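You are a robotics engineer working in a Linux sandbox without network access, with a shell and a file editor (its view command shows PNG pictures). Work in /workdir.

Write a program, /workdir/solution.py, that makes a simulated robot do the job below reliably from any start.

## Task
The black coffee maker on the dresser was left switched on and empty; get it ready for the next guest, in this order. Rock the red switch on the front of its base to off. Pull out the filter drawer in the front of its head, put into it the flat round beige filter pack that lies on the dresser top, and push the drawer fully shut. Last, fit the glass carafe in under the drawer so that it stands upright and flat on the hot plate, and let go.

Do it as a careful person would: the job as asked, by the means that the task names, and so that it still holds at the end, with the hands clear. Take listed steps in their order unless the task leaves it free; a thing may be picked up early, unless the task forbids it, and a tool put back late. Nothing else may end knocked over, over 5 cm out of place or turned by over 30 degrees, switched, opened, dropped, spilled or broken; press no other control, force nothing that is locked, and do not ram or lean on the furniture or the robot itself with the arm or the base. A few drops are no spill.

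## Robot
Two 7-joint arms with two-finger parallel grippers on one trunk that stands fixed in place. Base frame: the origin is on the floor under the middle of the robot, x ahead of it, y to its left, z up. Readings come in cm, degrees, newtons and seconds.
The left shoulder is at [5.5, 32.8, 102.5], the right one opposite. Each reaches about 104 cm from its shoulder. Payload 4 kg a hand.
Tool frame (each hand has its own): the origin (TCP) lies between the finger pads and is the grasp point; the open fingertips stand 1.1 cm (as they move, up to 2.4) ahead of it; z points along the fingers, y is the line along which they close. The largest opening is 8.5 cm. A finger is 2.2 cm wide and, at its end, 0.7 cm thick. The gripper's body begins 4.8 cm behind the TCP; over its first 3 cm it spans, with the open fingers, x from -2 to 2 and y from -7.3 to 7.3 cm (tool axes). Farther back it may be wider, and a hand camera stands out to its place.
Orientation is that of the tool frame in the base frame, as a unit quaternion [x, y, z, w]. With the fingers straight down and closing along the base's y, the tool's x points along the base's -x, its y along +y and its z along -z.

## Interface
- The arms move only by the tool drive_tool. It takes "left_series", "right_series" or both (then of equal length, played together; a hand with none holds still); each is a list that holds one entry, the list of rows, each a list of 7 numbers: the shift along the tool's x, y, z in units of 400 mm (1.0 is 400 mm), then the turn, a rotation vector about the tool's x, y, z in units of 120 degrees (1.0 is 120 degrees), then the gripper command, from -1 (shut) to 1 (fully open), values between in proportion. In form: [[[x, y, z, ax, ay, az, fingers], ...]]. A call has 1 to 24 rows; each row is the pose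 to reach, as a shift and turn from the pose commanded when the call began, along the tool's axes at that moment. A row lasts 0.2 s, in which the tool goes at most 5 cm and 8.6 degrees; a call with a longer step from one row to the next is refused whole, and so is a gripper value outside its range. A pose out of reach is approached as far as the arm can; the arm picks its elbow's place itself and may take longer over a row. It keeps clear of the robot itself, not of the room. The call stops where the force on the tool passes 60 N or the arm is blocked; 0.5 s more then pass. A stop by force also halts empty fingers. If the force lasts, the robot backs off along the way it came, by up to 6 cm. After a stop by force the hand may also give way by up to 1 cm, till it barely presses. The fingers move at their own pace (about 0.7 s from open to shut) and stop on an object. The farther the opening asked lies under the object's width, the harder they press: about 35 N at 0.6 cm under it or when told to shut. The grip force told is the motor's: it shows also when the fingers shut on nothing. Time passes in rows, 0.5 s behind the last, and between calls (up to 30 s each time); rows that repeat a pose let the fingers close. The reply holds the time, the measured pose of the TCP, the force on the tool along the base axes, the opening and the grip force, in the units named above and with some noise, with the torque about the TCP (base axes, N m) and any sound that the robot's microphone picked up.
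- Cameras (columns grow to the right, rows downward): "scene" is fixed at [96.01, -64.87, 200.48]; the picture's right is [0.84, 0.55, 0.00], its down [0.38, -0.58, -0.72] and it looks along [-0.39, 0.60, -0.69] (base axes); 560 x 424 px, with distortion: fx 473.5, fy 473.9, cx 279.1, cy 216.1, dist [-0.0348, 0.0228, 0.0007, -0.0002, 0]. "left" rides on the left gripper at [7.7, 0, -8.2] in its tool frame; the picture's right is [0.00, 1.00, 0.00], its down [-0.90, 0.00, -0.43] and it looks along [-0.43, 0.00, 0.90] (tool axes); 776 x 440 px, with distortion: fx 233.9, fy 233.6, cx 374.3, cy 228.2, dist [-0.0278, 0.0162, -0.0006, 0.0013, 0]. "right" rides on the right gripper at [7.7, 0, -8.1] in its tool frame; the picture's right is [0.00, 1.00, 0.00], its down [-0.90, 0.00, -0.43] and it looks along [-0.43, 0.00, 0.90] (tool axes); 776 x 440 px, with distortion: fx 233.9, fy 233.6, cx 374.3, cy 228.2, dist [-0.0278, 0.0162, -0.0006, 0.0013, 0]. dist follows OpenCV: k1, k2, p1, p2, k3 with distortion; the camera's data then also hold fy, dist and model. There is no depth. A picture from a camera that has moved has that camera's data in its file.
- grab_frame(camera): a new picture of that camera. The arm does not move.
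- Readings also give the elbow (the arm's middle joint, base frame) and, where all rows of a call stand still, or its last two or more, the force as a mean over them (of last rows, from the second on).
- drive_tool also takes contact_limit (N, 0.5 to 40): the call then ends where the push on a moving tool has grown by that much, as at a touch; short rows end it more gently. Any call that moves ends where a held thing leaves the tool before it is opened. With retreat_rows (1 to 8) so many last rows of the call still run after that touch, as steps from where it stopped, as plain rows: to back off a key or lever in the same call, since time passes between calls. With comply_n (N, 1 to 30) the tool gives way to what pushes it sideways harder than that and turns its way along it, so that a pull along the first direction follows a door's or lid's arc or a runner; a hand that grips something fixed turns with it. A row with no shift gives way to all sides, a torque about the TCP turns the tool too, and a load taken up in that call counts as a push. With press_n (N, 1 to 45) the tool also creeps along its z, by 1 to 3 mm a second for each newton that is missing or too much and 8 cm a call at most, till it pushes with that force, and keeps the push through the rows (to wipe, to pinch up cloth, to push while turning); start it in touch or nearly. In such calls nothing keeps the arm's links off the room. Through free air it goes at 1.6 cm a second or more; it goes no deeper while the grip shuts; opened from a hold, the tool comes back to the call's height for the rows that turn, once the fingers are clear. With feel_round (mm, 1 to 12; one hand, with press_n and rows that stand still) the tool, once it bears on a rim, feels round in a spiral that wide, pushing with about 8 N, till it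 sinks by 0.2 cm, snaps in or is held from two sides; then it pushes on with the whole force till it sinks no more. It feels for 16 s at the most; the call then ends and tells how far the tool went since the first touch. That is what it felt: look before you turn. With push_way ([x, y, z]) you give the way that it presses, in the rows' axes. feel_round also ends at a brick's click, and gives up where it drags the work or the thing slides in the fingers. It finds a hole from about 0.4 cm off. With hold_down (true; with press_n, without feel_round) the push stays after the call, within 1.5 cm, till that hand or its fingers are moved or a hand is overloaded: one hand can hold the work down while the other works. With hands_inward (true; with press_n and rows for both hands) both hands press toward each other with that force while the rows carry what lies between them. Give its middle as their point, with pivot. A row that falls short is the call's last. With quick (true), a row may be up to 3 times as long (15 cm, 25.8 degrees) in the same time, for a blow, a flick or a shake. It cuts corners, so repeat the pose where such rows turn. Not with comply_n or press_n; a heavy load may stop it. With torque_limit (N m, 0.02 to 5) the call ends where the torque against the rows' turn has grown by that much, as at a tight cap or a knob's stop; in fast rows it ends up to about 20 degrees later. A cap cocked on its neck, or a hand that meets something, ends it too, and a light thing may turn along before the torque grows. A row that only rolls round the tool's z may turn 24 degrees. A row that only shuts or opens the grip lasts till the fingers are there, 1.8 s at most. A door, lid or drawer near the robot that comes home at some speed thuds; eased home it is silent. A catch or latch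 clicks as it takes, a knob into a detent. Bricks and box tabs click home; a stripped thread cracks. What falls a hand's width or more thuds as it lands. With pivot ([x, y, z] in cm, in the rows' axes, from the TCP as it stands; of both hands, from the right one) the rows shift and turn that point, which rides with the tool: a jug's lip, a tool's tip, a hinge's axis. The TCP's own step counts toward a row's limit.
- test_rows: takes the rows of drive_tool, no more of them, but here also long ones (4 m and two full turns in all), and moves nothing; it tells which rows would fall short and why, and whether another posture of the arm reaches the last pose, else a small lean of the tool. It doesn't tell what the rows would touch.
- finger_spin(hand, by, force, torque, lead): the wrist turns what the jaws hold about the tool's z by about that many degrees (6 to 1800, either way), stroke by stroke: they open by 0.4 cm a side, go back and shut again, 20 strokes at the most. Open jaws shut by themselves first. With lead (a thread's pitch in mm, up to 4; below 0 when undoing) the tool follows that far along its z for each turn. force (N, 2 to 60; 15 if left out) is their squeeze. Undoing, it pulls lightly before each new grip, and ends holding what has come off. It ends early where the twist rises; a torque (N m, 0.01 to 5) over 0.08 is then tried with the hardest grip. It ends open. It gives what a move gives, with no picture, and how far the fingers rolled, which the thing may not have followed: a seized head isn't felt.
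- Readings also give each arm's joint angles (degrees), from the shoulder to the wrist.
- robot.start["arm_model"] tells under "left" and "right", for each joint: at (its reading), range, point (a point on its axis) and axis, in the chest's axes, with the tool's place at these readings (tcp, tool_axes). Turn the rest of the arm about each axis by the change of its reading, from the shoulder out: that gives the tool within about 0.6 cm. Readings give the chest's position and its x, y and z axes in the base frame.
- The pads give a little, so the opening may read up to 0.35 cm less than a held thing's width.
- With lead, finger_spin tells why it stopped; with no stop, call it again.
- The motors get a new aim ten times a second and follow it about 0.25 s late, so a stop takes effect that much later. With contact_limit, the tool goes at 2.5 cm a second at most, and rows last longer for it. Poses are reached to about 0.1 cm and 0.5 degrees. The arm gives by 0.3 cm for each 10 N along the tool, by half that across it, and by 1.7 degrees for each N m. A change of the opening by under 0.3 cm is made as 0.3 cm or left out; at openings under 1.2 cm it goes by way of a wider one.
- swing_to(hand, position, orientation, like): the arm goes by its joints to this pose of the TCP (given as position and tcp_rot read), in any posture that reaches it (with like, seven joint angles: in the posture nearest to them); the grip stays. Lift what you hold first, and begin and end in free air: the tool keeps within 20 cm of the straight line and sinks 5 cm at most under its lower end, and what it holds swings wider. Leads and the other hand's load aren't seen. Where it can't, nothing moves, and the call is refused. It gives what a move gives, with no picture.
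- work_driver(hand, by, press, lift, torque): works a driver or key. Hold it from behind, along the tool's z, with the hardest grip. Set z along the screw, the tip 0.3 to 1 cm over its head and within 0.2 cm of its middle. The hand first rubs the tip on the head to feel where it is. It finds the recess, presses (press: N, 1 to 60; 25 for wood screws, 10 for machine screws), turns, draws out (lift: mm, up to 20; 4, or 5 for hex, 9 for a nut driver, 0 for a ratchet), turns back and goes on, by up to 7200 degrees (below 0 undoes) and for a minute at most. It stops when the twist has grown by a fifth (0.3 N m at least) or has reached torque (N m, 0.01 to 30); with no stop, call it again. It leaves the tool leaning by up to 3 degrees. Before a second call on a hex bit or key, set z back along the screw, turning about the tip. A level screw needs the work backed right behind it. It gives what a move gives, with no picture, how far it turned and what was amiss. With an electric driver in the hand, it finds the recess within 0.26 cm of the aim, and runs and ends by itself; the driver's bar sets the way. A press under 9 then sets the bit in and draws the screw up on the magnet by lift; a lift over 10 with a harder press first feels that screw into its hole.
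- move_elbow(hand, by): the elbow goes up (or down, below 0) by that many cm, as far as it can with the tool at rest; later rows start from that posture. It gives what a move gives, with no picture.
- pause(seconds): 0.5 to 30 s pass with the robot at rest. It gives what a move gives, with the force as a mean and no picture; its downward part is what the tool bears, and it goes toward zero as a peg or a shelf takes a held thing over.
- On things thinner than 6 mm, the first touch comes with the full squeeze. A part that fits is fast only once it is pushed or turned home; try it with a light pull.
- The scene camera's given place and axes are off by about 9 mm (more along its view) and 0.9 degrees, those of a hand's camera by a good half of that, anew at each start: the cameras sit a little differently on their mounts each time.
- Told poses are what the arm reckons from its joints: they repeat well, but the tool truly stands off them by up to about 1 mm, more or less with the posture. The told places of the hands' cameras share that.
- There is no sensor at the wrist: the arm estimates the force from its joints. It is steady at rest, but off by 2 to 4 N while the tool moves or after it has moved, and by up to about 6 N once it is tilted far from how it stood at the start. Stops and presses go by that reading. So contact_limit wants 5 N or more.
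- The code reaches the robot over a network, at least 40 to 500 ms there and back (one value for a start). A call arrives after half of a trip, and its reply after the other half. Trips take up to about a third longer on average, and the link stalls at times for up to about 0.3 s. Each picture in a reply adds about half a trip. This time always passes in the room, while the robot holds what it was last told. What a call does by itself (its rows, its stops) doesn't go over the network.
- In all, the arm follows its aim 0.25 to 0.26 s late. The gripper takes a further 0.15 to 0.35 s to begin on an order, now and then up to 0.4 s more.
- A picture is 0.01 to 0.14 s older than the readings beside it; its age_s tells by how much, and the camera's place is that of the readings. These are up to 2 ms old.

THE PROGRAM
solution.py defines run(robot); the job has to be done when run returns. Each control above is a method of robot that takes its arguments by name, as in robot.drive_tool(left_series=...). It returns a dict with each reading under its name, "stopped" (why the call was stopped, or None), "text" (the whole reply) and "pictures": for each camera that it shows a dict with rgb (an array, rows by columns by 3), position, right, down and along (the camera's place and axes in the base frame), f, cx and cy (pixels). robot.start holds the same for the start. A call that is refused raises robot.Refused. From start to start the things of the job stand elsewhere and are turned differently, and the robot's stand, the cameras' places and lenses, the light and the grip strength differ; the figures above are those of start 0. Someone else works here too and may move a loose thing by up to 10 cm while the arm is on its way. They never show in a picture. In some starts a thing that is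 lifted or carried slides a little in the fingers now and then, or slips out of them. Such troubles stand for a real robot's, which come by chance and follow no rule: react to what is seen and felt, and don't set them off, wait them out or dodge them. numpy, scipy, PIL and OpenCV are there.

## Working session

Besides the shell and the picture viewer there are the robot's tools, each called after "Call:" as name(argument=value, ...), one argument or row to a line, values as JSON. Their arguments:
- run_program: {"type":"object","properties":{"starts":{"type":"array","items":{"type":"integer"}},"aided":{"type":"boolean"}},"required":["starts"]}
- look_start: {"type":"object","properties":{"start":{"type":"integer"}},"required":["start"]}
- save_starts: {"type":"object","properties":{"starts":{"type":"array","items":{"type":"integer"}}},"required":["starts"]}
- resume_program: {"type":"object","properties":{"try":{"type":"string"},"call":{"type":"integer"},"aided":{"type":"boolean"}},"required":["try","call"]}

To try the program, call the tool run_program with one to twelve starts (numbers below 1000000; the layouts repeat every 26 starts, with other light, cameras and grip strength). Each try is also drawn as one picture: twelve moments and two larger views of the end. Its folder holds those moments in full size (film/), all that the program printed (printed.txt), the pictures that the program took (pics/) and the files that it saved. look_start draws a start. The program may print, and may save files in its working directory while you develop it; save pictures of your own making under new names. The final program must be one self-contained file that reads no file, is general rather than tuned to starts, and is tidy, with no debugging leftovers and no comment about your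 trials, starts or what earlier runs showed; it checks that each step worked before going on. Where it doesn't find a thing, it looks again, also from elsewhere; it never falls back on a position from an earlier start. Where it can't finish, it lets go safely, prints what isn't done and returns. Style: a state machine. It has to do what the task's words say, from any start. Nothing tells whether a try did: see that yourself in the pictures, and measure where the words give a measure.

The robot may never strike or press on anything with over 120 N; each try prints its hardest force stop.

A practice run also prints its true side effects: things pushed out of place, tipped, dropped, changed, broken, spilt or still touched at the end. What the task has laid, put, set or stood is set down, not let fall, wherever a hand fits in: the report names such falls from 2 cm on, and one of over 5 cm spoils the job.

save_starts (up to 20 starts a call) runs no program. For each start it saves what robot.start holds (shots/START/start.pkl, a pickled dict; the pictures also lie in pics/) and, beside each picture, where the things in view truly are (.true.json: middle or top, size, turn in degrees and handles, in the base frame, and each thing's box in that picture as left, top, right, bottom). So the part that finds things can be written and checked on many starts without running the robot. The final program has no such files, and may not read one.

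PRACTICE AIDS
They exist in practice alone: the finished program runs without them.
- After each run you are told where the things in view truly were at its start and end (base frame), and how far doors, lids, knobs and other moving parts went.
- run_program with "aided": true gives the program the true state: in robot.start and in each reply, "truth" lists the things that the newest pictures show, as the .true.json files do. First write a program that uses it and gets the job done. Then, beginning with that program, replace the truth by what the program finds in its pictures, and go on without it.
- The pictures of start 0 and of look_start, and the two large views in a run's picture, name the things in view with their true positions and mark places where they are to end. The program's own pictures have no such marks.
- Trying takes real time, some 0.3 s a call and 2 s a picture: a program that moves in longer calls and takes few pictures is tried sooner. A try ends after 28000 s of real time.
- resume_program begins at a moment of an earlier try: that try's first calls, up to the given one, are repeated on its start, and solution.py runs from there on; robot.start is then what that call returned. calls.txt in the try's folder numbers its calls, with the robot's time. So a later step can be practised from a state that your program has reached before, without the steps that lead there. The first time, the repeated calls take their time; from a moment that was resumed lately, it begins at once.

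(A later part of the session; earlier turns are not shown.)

```bash
cd /workdir && cat dev/p3a_view.py dev/p3c_sight.py
```

```text
# ---------------------------------------------------------------- pictures
# A thing is drawn as convex parts. Their outlines are laid over a picture and moved till they fit its edges.

# Weights for the change of red, green and blue on the way out of a part. FAINT takes any change, and a small one.
DARK, BLACK, RED = (1.0, 0.0, 0.0), (0.55, 0.0, 0.0), (-0.8, 0.8, 0.0)
BRIGHT, PALE, FAINT = (-0.33, -0.33, -0.33), (0.0, -0.5, -0.5), (0.0, 0.0, 0.0)
CLEAR_EDGE = 0.16

Part = collections.namedtuple("Part", "corners colour layer")
Part.__doc__ = "No outline is looked for where colour is None, or under another part of the same or a higher layer."
Trace = collections.namedtuple("Trace", "blend ahead colours")
Trace.__doc__ = "Points of an outline, and points just ahead of them along it, as blends of the parts' corners."


def box(low, high, bevel=0.0):
    """The corners of a box with bevelled edges."""
    middle, half = np.add(high, low) / 2.0, np.abs(np.subtract(high, low)) / 2.0
    signs = np.array(list(itertools.product((-1, 1), repeat=3)))
    return middle + np.vstack([signs * (half - bevel * (1.0 - axis)) for axis in np.eye(3)[:3 if bevel else 1]])


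def rings(*profile, count=36):
    """Points on level circles round the z axis, each given as (radius, height)."""
    angles = np.linspace(0.0, 2.0 * math.pi, count, endpoint=False)
    return np.vstack([np.column_stack([radius * np.cos(angles), radius * np.sin(angles), np.full(count, height)])
                      for radius, height in profile])


def rod(first, last, radius):
    """Points round both ends of a rod."""
    turn = Rotation.align_vectors([np.subtract(last, first)], [UP])[0]
    return turn.apply(rings((radius, 0.0), (radius, math.dist(first, last)), count=12)) + first


def corners_of(parts):
    return np.vstack([part.corners for part in parts])


def posed(points, poses):
    """Points turned and shifted by one pose [x, y, z, yaw, pitch, roll], or by each of several."""
    poses = np.asarray(poses, float)
    turns = Rotation.from_euler("ZYX", poses[..., 3:6], degrees=True).as_matrix()
    return points @ np.swapaxes(turns, -1, -2) + poses[..., None, :3]


def placed(parts, frame, pose=np.zeros(6)):
    """The parts at a pose in a frame, which is a function from its own points to those of the room."""
    corners = np.split(frame(posed(corners_of(parts), pose)), np.cumsum([len(part.corners) for part in parts]))
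    return [part._replace(corners=points) for part, points in zip(parts, corners)]


def grid(step, *ranges):
    """All poses within these ranges of their first numbers, at this step (one for all, or one each)."""
    ranges = list(ranges) + [(0.0, 0.0)] * (6 - len(ranges))
    lines = [np.arange(low, high + 1e-6, pace) for (low, high), pace in zip(ranges, np.resize(step, 6))]
    return np.stack(np.meshgrid(*lines), -1).reshape(-1, 6)


class View:
    """A picture with its camera. The mount is how that camera truly sits: a shift and a turn in its own axes."""

    def __init__(self, picture, mount):
        self.rgb = cv2.GaussianBlur(picture["rgb"].astype(np.float32), (0, 0), 0.6)
        self.soft = cv2.GaussianBlur(self.rgb, (0, 0), 1.1)
        self.focal = np.array([picture["f"], picture.get("fy", picture["f"])])
        self.centre = np.array([picture["cx"], picture["cy"]])
        self.lens = np.array(picture.get("dist", np.zeros(5)), float)
        self.told = (np.array(picture["position"], float),
                     Rotation.from_matrix(np.column_stack([picture["right"], picture["down"], picture["along"]])))
        self.covered = np.zeros(self.rgb.shape[:2], np.uint8)
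        self.seat(mount)

    def seat(self, mount):
        self.eye = self.told[0] + self.told[1].apply(mount[:3])
        self.axes = (self.told[1] * Rotation.from_rotvec(mount[3:], degrees=True)).as_matrix()

    def depth(self, points):
        return (points - self.eye) @ self.axes[:, 2]

    def project(self, points):
        seen = (points - self.eye) @ self.axes
        x, y = np.moveaxis(seen[..., :2] / np.maximum(seen[..., 2:], 0.05), -1, 0)
        k1, k2, p1, p2, k3 = self.lens
        r2 = np.minimum(x * x + y * y, 4.5)
        gain = 1.0 + r2 * (k1 + r2 * (k2 + r2 * k3)) + 2.0 * np.clip(p1 * y + p2 * x, -0.02, 0.02)
        return np.stack([x * gain + p2 * r2, y * gain + p1 * r2], -1) * self.focal + self.centre

    def ray(self, pixel):
        flat = cv2.undistortPoints(((pixel - self.centre) / self.focal).reshape(1, 1, 2), np.eye(3), self.lens)
        way = self.axes @ np.r_[flat.ravel(), 1.0]
        return way / np.linalg.norm(way)

    def colours(self, pixels, soft=False):
        spots = np.zeros((pixels[..., 0].size // 1024 + 1, 1024, 2), np.float32)
        spots.ravel()[:pixels.size] = np.clip(pixels, -9.0, 9999.0).ravel()
        source = self.soft if soft else self.rgb
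        found = cv2.remap(source, spots, None, cv2.INTER_LINEAR, borderMode=cv2.BORDER_REPLICATE)
        return found.reshape(-1, 3)[:pixels[..., 0].size].reshape(*pixels.shape[:-1], 3)

    def free(self, pixels):
        """Which pixels lie in the picture and are not covered."""
        size = np.array(self.covered.shape[::-1])
        inner = np.clip(pixels, 2, size - 3)
        return np.all(inner == pixels, -1) & (self.covered[inner[..., 1].astype(int), inner[..., 0].astype(int)] == 0)

    def cover(self, parts, margin=2):
        """Marks the pixels of these parts as covered."""
        for part in parts:
            outline = cv2.convexHull(np.clip(self.project(part.corners), -3000, 3000).round().astype(np.int32))
            cv2.fillConvexPoly(self.covered, outline, 1)
            cv2.polylines(self.covered, [outline], True, 1, 2 * margin + 1)

    def trace(self, parts, spacing, solids):
        """The outline of the parts as far as it shows past each other, the solids and what is covered."""
        corners = corners_of(parts)
        pixels = np.clip(self.project(corners), -3000, 3000).astype(np.float32)
        starts = np.cumsum([0] + [len(part.corners) for part in parts])
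        hulls = [first + cv2.convexHull(pixels[first:last], returnPoints=False).ravel()
                 for first, last in zip(starts, starts[1:])]
        rows = [np.zeros((0, 7))]
        for index, (part, hull) in enumerate(zip(parts, hulls)):
            if part.colour is not None and self.depth(part.corners).min() > 1.5:
                following = np.roll(hull, -1)
                run = np.r_[0.0, np.cumsum(np.linalg.norm(pixels[following] - pixels[hull], axis=1))]
                marks = np.interp(np.arange(spacing / 2.0, run[-1], spacing), run, range(len(run)))
                side, kind = marks.astype(int), np.tile([index, *part.colour], (len(marks), 1))
                rows.append(np.column_stack([hull[side], following[side], marks - side, kind]))
        rows = np.vstack(rows)
        first, last, owner = rows[:, [0, 1, 3]].astype(int).T
        step = np.eye(len(corners))[last] - np.eye(len(corners))[first]
        blend = np.eye(len(corners))[first] + rows[:, 2:3] * step
        spots, layers = self.project(blend @ corners), np.array([part.layer for part in parts])[owner]
        shows = self.free(spots)
        for index, (part, hull) in enumerate(zip(parts, hulls)):
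            sides = np.roll(pixels[hull], -1, 0) - pixels[hull]
            outward = sides[:, ::-1] * [1.0, -1.0] / np.maximum(np.linalg.norm(sides, axis=1), 1e-6)[:, None]
            under = (spots @ outward.T - np.sum(pixels[hull] * outward, 1)).max(1) < 1.5
            shows &= ~(under & (owner != index) & (layers <= part.layer))
        for solid in solids:
            shows &= ~solid.hides(blend @ corners, self.eye)
        return Trace(blend[shows], (blend + 0.02 * step)[shows], rows[shows, 4:])

    def across(self, points, ahead):
        """The pixels of an outline's points, and the ways out of it there."""
        pixels = self.project(points)
        along = self.project(ahead) - pixels
        return pixels, along[..., ::-1] * [1.0, -1.0] / (np.linalg.norm(along, axis=-1, keepdims=True) + 1e-12)

    @staticmethod
    def contrast(inside, outside, colours, faint_gain=1.0):
        change = outside - inside
        return np.where(colours.any(-1), np.sum(change * colours, -1), faint_gain * np.sqrt(np.mean(change ** 2, -1)))

    def support(self, points, ahead, colours, slack):
        """For each point of outlines that may be off by slack (cm), how clear an edge it has; 0 if it doesn't show."""
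        pixels, outward = self.across(points, ahead)
        out = outward * np.clip(slack * self.focal[0] / np.maximum(self.depth(points), 1.0), 1.5, 12.0)[..., None]
        on = out[..., ::-1] * [1.0, -1.0]
        inside, outside, before, after = (self.colours(pixels + way, soft=True) for way in (-out, out, -on, on))
        scale = 2.0 * CLEAR_EDGE * ((inside + outside).mean(-1) / 2.0 + 25.0)
        across, along = self.contrast(inside, outside, colours), self.contrast(before, after, np.array(FAINT))
        return (np.tanh(across / scale) - 0.7 * np.tanh(along / scale)) * self.free(pixels)

    def search(self, parts, frame, poses, slack, solids=()):
        """The best of these poses and its score. They must be alike enough for the parts to show one outline."""
        trace, corners = self.trace(placed(parts, frame, poses[len(poses) // 2]), 7.0, solids), corners_of(parts)
        pick = slice(None, None, len(trace.blend) // 120 + 1)
        points, ahead = (frame(posed(blend[pick] @ corners, poses)) for blend in trace[:2])
        scores = self.support(points, ahead, trace.colours[pick], slack).sum(1) / (points.shape[1] + 8.0)
        return poses[np.argmax(scores)], scores.max()

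    def match(self, points, ahead, colours, reach):
        """Looks across an outline for edges; returns their pixels, the ways out, and how clear they are."""
        pixels, outward = self.across(points, ahead)
        offsets = np.arange(-reach - 1.5, reach + 1.6, 0.5)
        profile = self.colours(pixels[:, None] + offsets[:, None] * outward[:, None])
        slope = self.contrast(profile[:, :-4], profile[:, 4:], colours[:, None], faint_gain=2.0)
        before, here, after = slope[:, :-2], slope[:, 1:-1], slope[:, 2:]
        clear = np.where((here >= before) & (here > after), here / (profile[:, 3:-3].mean(-1) + 25.0), 0.0)
        nearness = 1.0 / (1.0 + (offsets[3:-3] / reach) ** 2)
        pick = np.arange(len(pixels)), np.argmax(np.sqrt(np.maximum(clear, 0.0)) * nearness, 1)
        bend = np.maximum(2.0 * here[pick] - before[pick] - after[pick], 1e-6)
        offset = offsets[3:-3][pick[1]] + 0.25 * np.clip((after[pick] - before[pick]) / bend, -1.0, 1.0)
        return pixels + offset[:, None] * outward, outward, np.clip(clear[pick] / CLEAR_EDGE, 0.0, 1.0)


def fit(models, start, spread, reaches, solids=(), spacing=5.0):
    """Adjusts numbers, from a start that is good to about spread, till outlines lie on the pictures' edges.

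    Each model is a view and a function that makes its parts from the numbers. Returns the numbers
    and, for each point of the outlines, how well it lies on an edge (0 to 1).
    """
    start, spread = np.array(start, float), np.array(spread, float)
    steps = np.diag(spread)[spread > 0.0]
    change = np.zeros(len(steps))
    for reach in reaches:
        numbers, blocks = start + change @ steps, []
        for view, make in models:
            parts = make(numbers)
            trace, corners = view.trace(parts, spacing, solids), corners_of(parts)
            found, outward, clear = view.match(trace.blend @ corners, trace.ahead @ corners, trace.colours, reach)
            misses = [np.sum((view.project(trace.blend @ corners_of(make(numbers + nudge))) - found) * outward, 1)
                      for nudge in [*(0.01 * steps), 0.0]]
            blocks.append(np.column_stack([clear, misses[-1], *[(miss - misses[-1]) / 0.01 for miss in misses[:-1]]]))
        blocks = np.vstack(blocks)
        clear, slopes, before = blocks[:, 0] ** 2, blocks[:, 2:], change
        for tolerance in np.geomspace(reach, 0.3 * reach, 6):
            misses = blocks[:, 1] + slopes @ (change - before)
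            weighed = slopes.T * clear / (1.0 + (misses / tolerance) ** 2) ** 2 / (2.0 + 0.5 * reach)
            firmness = weighed @ slopes + np.eye(len(steps))
            change = change - np.linalg.solve(firmness, weighed @ misses + change)
    return start + change @ steps, clear * np.exp(-(misses / 1.2) ** 2)


# ---------------------------------------------------------------- finding the things

MOUNT_SPREAD = [0.3, 0.3, 0.4, 0.6, 0.6, 0.6]
MAKER_FITS, PACK_FITS, GLASS_FITS, HANDLE_FITS = 0.45, 0.68, 0.55, 0.38
KNOWN_PLACE_BONUS, HANDLE_BONUS = 0.1, 0.17
LAMP_GLOWS = 140.0
DRESSER_TOP = (-30.0, 24.0), (-45.0, 40.0)

Sighting = collections.namedtuple("Sighting", "quality place")
NOTHING = Sighting(0.0, None)


def share(quality, least):
    """How well an outline fits, from 0 to 1. One with few points counts for less, with under least for nothing."""
    return quality.sum() / (len(quality) + least / 4.0) if len(quality) >= least else 0.0


def seated(view, make):
    """A model for fit whose last six numbers are the mount of the view's camera."""
    def parts(numbers):
        view.seat(numbers[-6:])
        return make(numbers)
    return view, parts


def seat_by_fingers(view, fingers):
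    """A first mount for a hand's camera, from where its own fingers show."""
    parts = placed(fingers, lambda points: (points - view.eye) @ view.axes)
    shifts = grid([0.12, 0.12, 0.25, 1, 1, 1], (-1.68, 1.68), (-1.68, 1.68), (-3.0, 3.0))
    shift, _ = view.search(parts, lambda points: points @ view.axes.T + view.eye, shifts, 0.12)
    return fit([seated(view, lambda _: fingers)], -shift, [0.3, 0.3, 0.4, 0.0, 0.0, 0.0], (4, 2))[0]


def clearest(sightings):
    return max(sightings, key=lambda sighting: sighting.quality, default=NOTHING)


def fit_maker(view, place, out, spread, solids=()):
    model = view, lambda pose: placed(maker_parts(out), place.at, pose)
    pose, quality = fit([model], np.zeros(6), [*spread, 0.0, 0.0], (6, 4, 2.5, 2), solids)
    return Sighting(share(quality, 60), place.moved(pose))


def red_spots(view):
    """The middles of the reddest patches."""
    red, green, blue = np.moveaxis(view.soft, -1, 0)
    redness = (red - 2.0 * green + blue) / (red + 40.0) * (view.covered == 0)
    peaks = np.argwhere((redness == cv2.dilate(redness, np.ones((15, 15), np.uint8))) & (redness > 0.2))
    spots = []
    for peak in sorted(map(tuple, peaks), key=lambda peak: -redness[peak])[:5]:
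        labels = cv2.connectedComponents((redness > 0.6 * redness[peak]).astype(np.uint8))[1]
        spots.append(np.argwhere(labels == labels[peak]).mean(0)[::-1])
    return spots


def find_maker(view):
    """Takes each red patch for the switch, and tries at what distance and turn the rest of the machine fits."""
    tries = []
    for ray, turn in itertools.product([view.ray(spot) for spot in red_spots(view)], range(-75, 76, 6)):
        front = Place(view.eye, bearing(ray) + turn)
        poses = np.pad(np.outer(np.geomspace(25.0, 110.0, 100), ray @ front.axes) - ROCKER, ((0, 0), (0, 3)))
        pose, score = view.search(maker_parts(0.0), front.at, poses, 0.6)
        tries.append((score, front.moved(pose)))
    tries.sort(key=lambda entry: -entry[0])
    return clearest(fit_maker(view, place, 0.0, [2.0, 2.0, 2.0, 4.0]) for _, place in tries[:4])


def drawer_position(view, maker, expected, solids):
    """How far out the drawer is: as expected, unless the machine's outline clearly tells otherwise."""
    def score(out, slack):
        parts = placed(maker_parts(out), maker.at)
        trace, corners = view.trace(parts, 3.0, solids), corners_of(parts)
        return np.sum(view.support(trace.blend @ corners, trace.ahead @ corners, trace.colours, slack) - 0.35)
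    rough = max(np.arange(0.0, DRAWER_TRAVEL + 0.1, 0.5), key=lambda out: score(out, 0.3))
    near = np.clip(rough + np.arange(-0.5, 0.55, 0.1), 0.0, DRAWER_TRAVEL)
    best, out = max((score(out, 0.12), out) for out in near)
    return float(out) if best > score(expected, 0.12) + 5.0 else expected


def likely_spots(view, maker, spots, ring, count):
    """The spots of the machine's frame where the arcs of a round thing fit best, with -x toward the camera."""
    points, ahead, colours = ring
    pixels = view.project(maker.at(spots[:, :3] + points[0, 2] * UP))
    spots = spots[np.all((pixels > -20) & (pixels < np.array(view.covered.shape[::-1]) + 20), 1)]
    if not len(spots):
        return []
    away = spots[:, :3] - maker.local(view.eye)
    spots[:, 3] = np.degrees(np.arctan2(away[:, 1], away[:, 0]))
    scores = view.support(maker.at(posed(points, spots)), maker.at(posed(ahead, spots)), colours, 0.45).mean(1)
    best = []
    while len(best) < count and scores.max() > 0.1:
        best.append(spots[np.argmax(scores)])
        scores[np.linalg.norm(spots[:, :3] - best[-1][:3], axis=1) < 2.0] = 0.0
    return best


def fit_pack(view, maker, pose, solids):
    """The pack is soft, so its outline may be a little oval."""
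    def parts(numbers):
        along, across, skew = numbers[3:]
        oval = np.array([[1.0 + along, skew, 0.0], [skew, 1.0 + across, 0.0], UP])
        return placed(PACK_PARTS, lambda points: maker.at(points @ oval + numbers[:3]))
    spread = [1.0, 1.0, 0.03 if pose[2] < 1.0 else 0.3, 0.025, 0.025, 0.02]
    numbers, quality = fit([(view, parts)], np.r_[pose[:3], np.zeros(3)], spread, (6, 3.5, 2), solids)
    return Sighting(share(quality, 10), Place(maker.at(numbers[:3])))


def fit_glass(view, maker, pose, solids):
    model = view, lambda pose: placed(GLASS_PARTS, maker.at, pose)
    pose, quality = fit([model], pose, [1.0, 1.0, 0.03, 0.0, 0.0, 0.0], (6, 3.5, 2), solids)
    return Sighting(share(quality, 36), maker.moved(pose))


def fit_handle(view, glass, solids):
    """Turns a carafe whose glass is found till its handle fits; the quality is that of the handle alone."""
    solids = solids + [Solid(glass, (0, 0, 7.7), (0, 0, CARAFE_HEIGHT), 3.6)]

    def fitted(start):
        model = view, lambda pose: placed(CARAFE_PARTS, glass.at, pose)
        pose, _ = fit([model], start, [0.4, 0.4, 0.0, 5.0, 0.0, 0.0], (4, 2.5, 2), solids)
        _, quality = fit([(view, lambda _: placed(HANDLE_PARTS, glass.at, pose))], [0.0], [1.0], (2,), solids, 3.0)
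        return Sighting(quality.sum() / (len(quality) + 10.0), glass.moved(pose))
    sectors = [grid(2.0, (0, 0), (0, 0), (0, 0), (turn - 10, turn + 10)) for turn in range(0, 360, 20)]
    turns = sorted((view.search(HANDLE_PARTS, glass.at, poses, 0.4, solids) for poses in sectors), key=lambda t: -t[1])
    return clearest(map(fitted, [np.zeros(6)] + [pose for pose, _ in turns[:3]]))


def hung_parts(hang):
    """The parts of a held carafe, in the tool frame."""
    return placed(CARAFE_PARTS, lambda points: hang[0] + points @ (hang[1:] - hang[0]))


def swivelled(hang, turn):
    """The hang after a turn about the handle's upright bar."""
    bar = np.array([-HANDLE_REACH, 0.0, 0.0])
    return hang[0] + Place(bar, turn).at(FRAME_POINTS - bar) @ (hang[1:] - hang[0])


class Sight:
    """What is known of the things, kept up to date from pictures.

    seen names what the last picture showed, and found what any has shown: maker, pack, glass, and
    carafe (the glass with its handle).
    """

    def __init__(self, robot):
        self.robot = robot
        self.maker = self.pack = self.carafe = self.lamp_on = None
        self.out, self.seen, self.found = 0.0, set(), set()
        self.mounts, self.calibrated = {"scene": np.zeros(6)}, set()
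        self.survey = None      # a list of views while a camera is being calibrated
        self.hang = None        # the held carafe's origin and the ends of its three axes, in the tool frame

    def look(self, arm=None, held=None):
        """Takes a picture with an arm's camera, or else with the scene camera."""
        camera = arm.name if arm else "scene"
        picture = self.robot.grab_frame(camera=camera)["pictures"][camera]
        self.seen, self.lamp_on = set(), None
        if camera not in self.mounts:
            self.mounts[camera] = seat_by_fingers(View(picture, np.zeros(6)), placed(finger_parts(arm.gap), arm.at))
        view = View(picture, self.mounts[camera])
        if arm:
            view.cover(placed(hand_parts(arm.gap), arm.at))
            if held == "carafe":
                self.follow_held_carafe(view, arm)
            if camera in self.calibrated or self.survey is not None or not self.calibrated:
                self.follow_maker(view, camera in self.calibrated, held)
        if self.survey is not None and "maker" in self.seen:
            self.survey.append((view, View(picture, self.mounts[camera]), placed(finger_parts(arm.gap), arm.at)))
            self.fit_mount(camera)
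        if self.maker and not held:
            self.find_carafe(view)
            self.find_pack(view)
            self.read_lamp(view)
        self.found |= self.seen

    def carafe_solids(self):
        return glass_solids(self.carafe) + handle_solids(self.carafe) if self.carafe else []

    def maker_solids(self):
        return head_solids(self.maker) + drawer_solids(self.maker, self.out)

    def follow_maker(self, view, calibrated, held):
        """Only a free view from its front corrects the machine's place; any view may show that it was moved."""
        if self.maker is None:
            best, clear_view = find_maker(view), True
        else:
            solids, spread = self.carafe_solids(), [0.4, 0.4, 0.0, 1.0] if calibrated else [1.0, 1.0, 1.0, 2.0]
            eye = self.maker.local(view.eye)
            clear_view = not held and abs(eye[1]) < -1.3 * eye[0] and (eye[2] > MAKER_TOP or abs(eye[1]) < 12.0)
            best = fit_maker(view, self.maker, self.out, spread, solids)
            for poses in (grid(0.4, (-3.6, 3.6), (-2.0, 2.0), (0.0, 0.0) if calibrated else (-1.6, 1.6)),
                          grid([0.6, 0.6, 1.0, 7.0], (-12, 12), (-12, 12), (0, 0), (-14, 14))):
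                if 0.0 < best.quality < MAKER_FITS + 0.1 * clear_view:
                    place = self.maker.moved(view.search(maker_parts(self.out), self.maker.at, poses, 0.4, solids)[0])
                    other = fit_maker(view, place, self.out, spread, solids)
                    if other.quality > max(best.quality, MAKER_FITS) + (0.08 if clear_view else 0.2):
                        best, clear_view = other, True
            if calibrated and clear_view and best.quality > MAKER_FITS - 0.15:
                out = drawer_position(view, best.place, self.out, solids)
                if out != self.out:
                    self.out, best = out, fit_maker(view, best.place, out, spread, solids)
        if clear_view and best.quality > MAKER_FITS:
            self.seen.add("maker")
            sure = not calibrated or best.quality > MAKER_FITS + 0.13
            if sure or math.dist(best.place.origin, self.maker.origin) > 1.0:
                self.maker = best.place

    def fit_mount(self, camera):
        """Fits a camera's mount and the machine's place together, to the machine and the fingers in all its views."""
        models = []
        for view, bare_view, fingers in self.survey:
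            models += [seated(view, lambda numbers: placed(maker_parts(self.out), self.maker.at, numbers[:6])),
                       seated(bare_view, lambda _, fingers=fingers: fingers)]
        start, spread = np.r_[np.zeros(6), self.mounts[camera]], [1.0, 1.0, 1.0, 2.0, 0.0, 0.0] + MOUNT_SPREAD
        numbers, _ = fit(models, start, spread, (8, 5, 3, 2, 2), self.carafe_solids())
        self.maker, self.mounts[camera] = self.maker.moved(numbers), numbers[6:]
        view.seat(numbers[6:])
        for thing in filter(None, (self.pack, self.carafe)):
            thing.origin[2] += numbers[2]

    def locate(self, view, known, tops, ring, fit_thing, solids):
        """The clearest sighting of a round thing: where it was, or on any of the tops that it could rest on."""
        maker, sightings = self.maker, []
        if known:
            x, y, z = maker.local(known.origin)
            z = min(tops, key=lambda height: abs(height - z))
            near = likely_spots(view, maker, grid(0.3, (x - 1.2, x + 1.2), (y - 1.2, y + 1.2), (z, z)), ring, 1)
            for pose in [np.array([x, y, z, 0.0, 0.0, 0.0])] + near:
                quality, place = fit_thing(view, maker, pose, solids)
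                sightings.append(Sighting(quality + KNOWN_PLACE_BONUS, place))
        if clearest(sightings).quality < 0.85:
            spots = np.vstack([grid(0.5, *ranges, (height, height)) for height, ranges in tops.items()])
            spots = spots[base_solids(maker, 1.5)[0].distance(maker.at(spots[:, :3] + UP)) > 1.5]
            sightings += [fit_thing(view, maker, pose, solids) for pose in likely_spots(view, maker, spots, ring, 4)]
        return clearest(sightings)

    def find_carafe(self, view):
        """A handle that has not shown yet is taken to be behind the glass. One that has must show well to turn."""
        tops, solids = {0.0: DRESSER_TOP, PLATE_TOP: ((-6.5, 1.0), (-4.0, 4.0))}, self.maker_solids()
        quality, place = self.locate(view, self.carafe, tops, CARAFE_ARCS, fit_glass, solids)
        if quality > GLASS_FITS - HANDLE_BONUS:
            glass = Place(place.origin, self.carafe.yaw if self.carafe else bearing(view.eye - place.origin))
            handle = fit_handle(view, glass, solids)
            turned = "carafe" in self.found and abs(wrap(handle.place.yaw - glass.yaw)) > 20.0
            if handle.quality > HANDLE_FITS + max(GLASS_FITS - quality, 0.15 * turned):
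                self.carafe = handle.place
                self.seen |= {"glass", "carafe"}
            elif quality > GLASS_FITS:
                self.carafe = glass
                self.seen.add("glass")

    def find_pack(self, view):
        tops = {0.0: DRESSER_TOP, PLATE_TOP: ((-6, 2), (-6, 6)), MAKER_TOP: ((-6, 7), (-6, 6)),
                DRAWER_FLOOR: ((-self.out - 1.5, -self.out + 1.5), (-1.5, 1.5))}
        sides = [self.maker.moved([-self.out, 0.0, 0.0, turn]) for turn in (90.0, 180.0, 270.0)]
        drawer = [Solid(side, (4.8, -4.8, DRAWER_FLOOR), (5.0, 4.8, DRAWER_RIM)) for side in sides]
        drawer.append(Solid(sides[0], (-5, -5, 14.4), (5, 5, DRAWER_FLOOR)))
        solids = head_solids(self.maker) + drawer + self.carafe_solids()
        quality, place = self.locate(view, self.pack, tops, PACK_ARCS, fit_pack, solids)
        if quality > PACK_FITS:
            self.pack = place
            self.seen.add("pack")

    def read_lamp(self, view):
        spots = self.maker.at(LAMP + grid(0.15, (0, 0), (-0.15, 0.15), (-0.15, 0.15))[:, :3])
        pixels = view.project(spots)
        hidden = any(solid.hides(spots, view.eye).any() for solid in self.maker_solids() + self.carafe_solids())
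        if "maker" in self.seen and view.free(pixels).all() and not hidden:
            self.lamp_on = bool(view.colours(pixels)[:, 0].max() > LAMP_GLOWS)

    def follow_held_carafe(self, view, arm):
        """Finds how the carafe hangs now: it may slide and turn between the pads, and swivel about its handle."""
        solids = self.maker_solids()

        def fitted(hang):
            model = view, lambda slip: placed(hung_parts(hang), arm.at, slip)
            slip, quality = fit([model], np.zeros(6), [0.6, 0.15, 0.6, 3.0, 5.0, 3.0], (6, 4, 2.5, 2), solids)
            return share(quality, 40), posed(hang, slip)

        def slid(hang):
            slides = grid([0.4, 1.0, 0.4, 1.0, 2.5], (-2.8, 2.8), (0, 0), (-2.0, 2.0), (0, 0), (-20, 20))
            slip, score = view.search(hung_parts(hang), arm.at, slides, 0.3, solids)
            return score, posed(hang, slip)
        results = [fitted(self.hang), fitted(slid(self.hang)[1])]
        if max(quality for quality, _ in results) < GLASS_FITS + 0.05:
            tries = sorted((slid(swivelled(self.hang, turn)) for turn in range(-30, 31, 5)), key=lambda t: -t[0])
            results += [fitted(hang) for _, hang in tries[:4]]
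        quality, hang = max(results, key=lambda result: result[0])
        if quality > GLASS_FITS - KNOWN_PLACE_BONUS:
            self.hang = hang
            self.seen.add("carafe")
        self.carafe = hanging(arm, self.hang)
```

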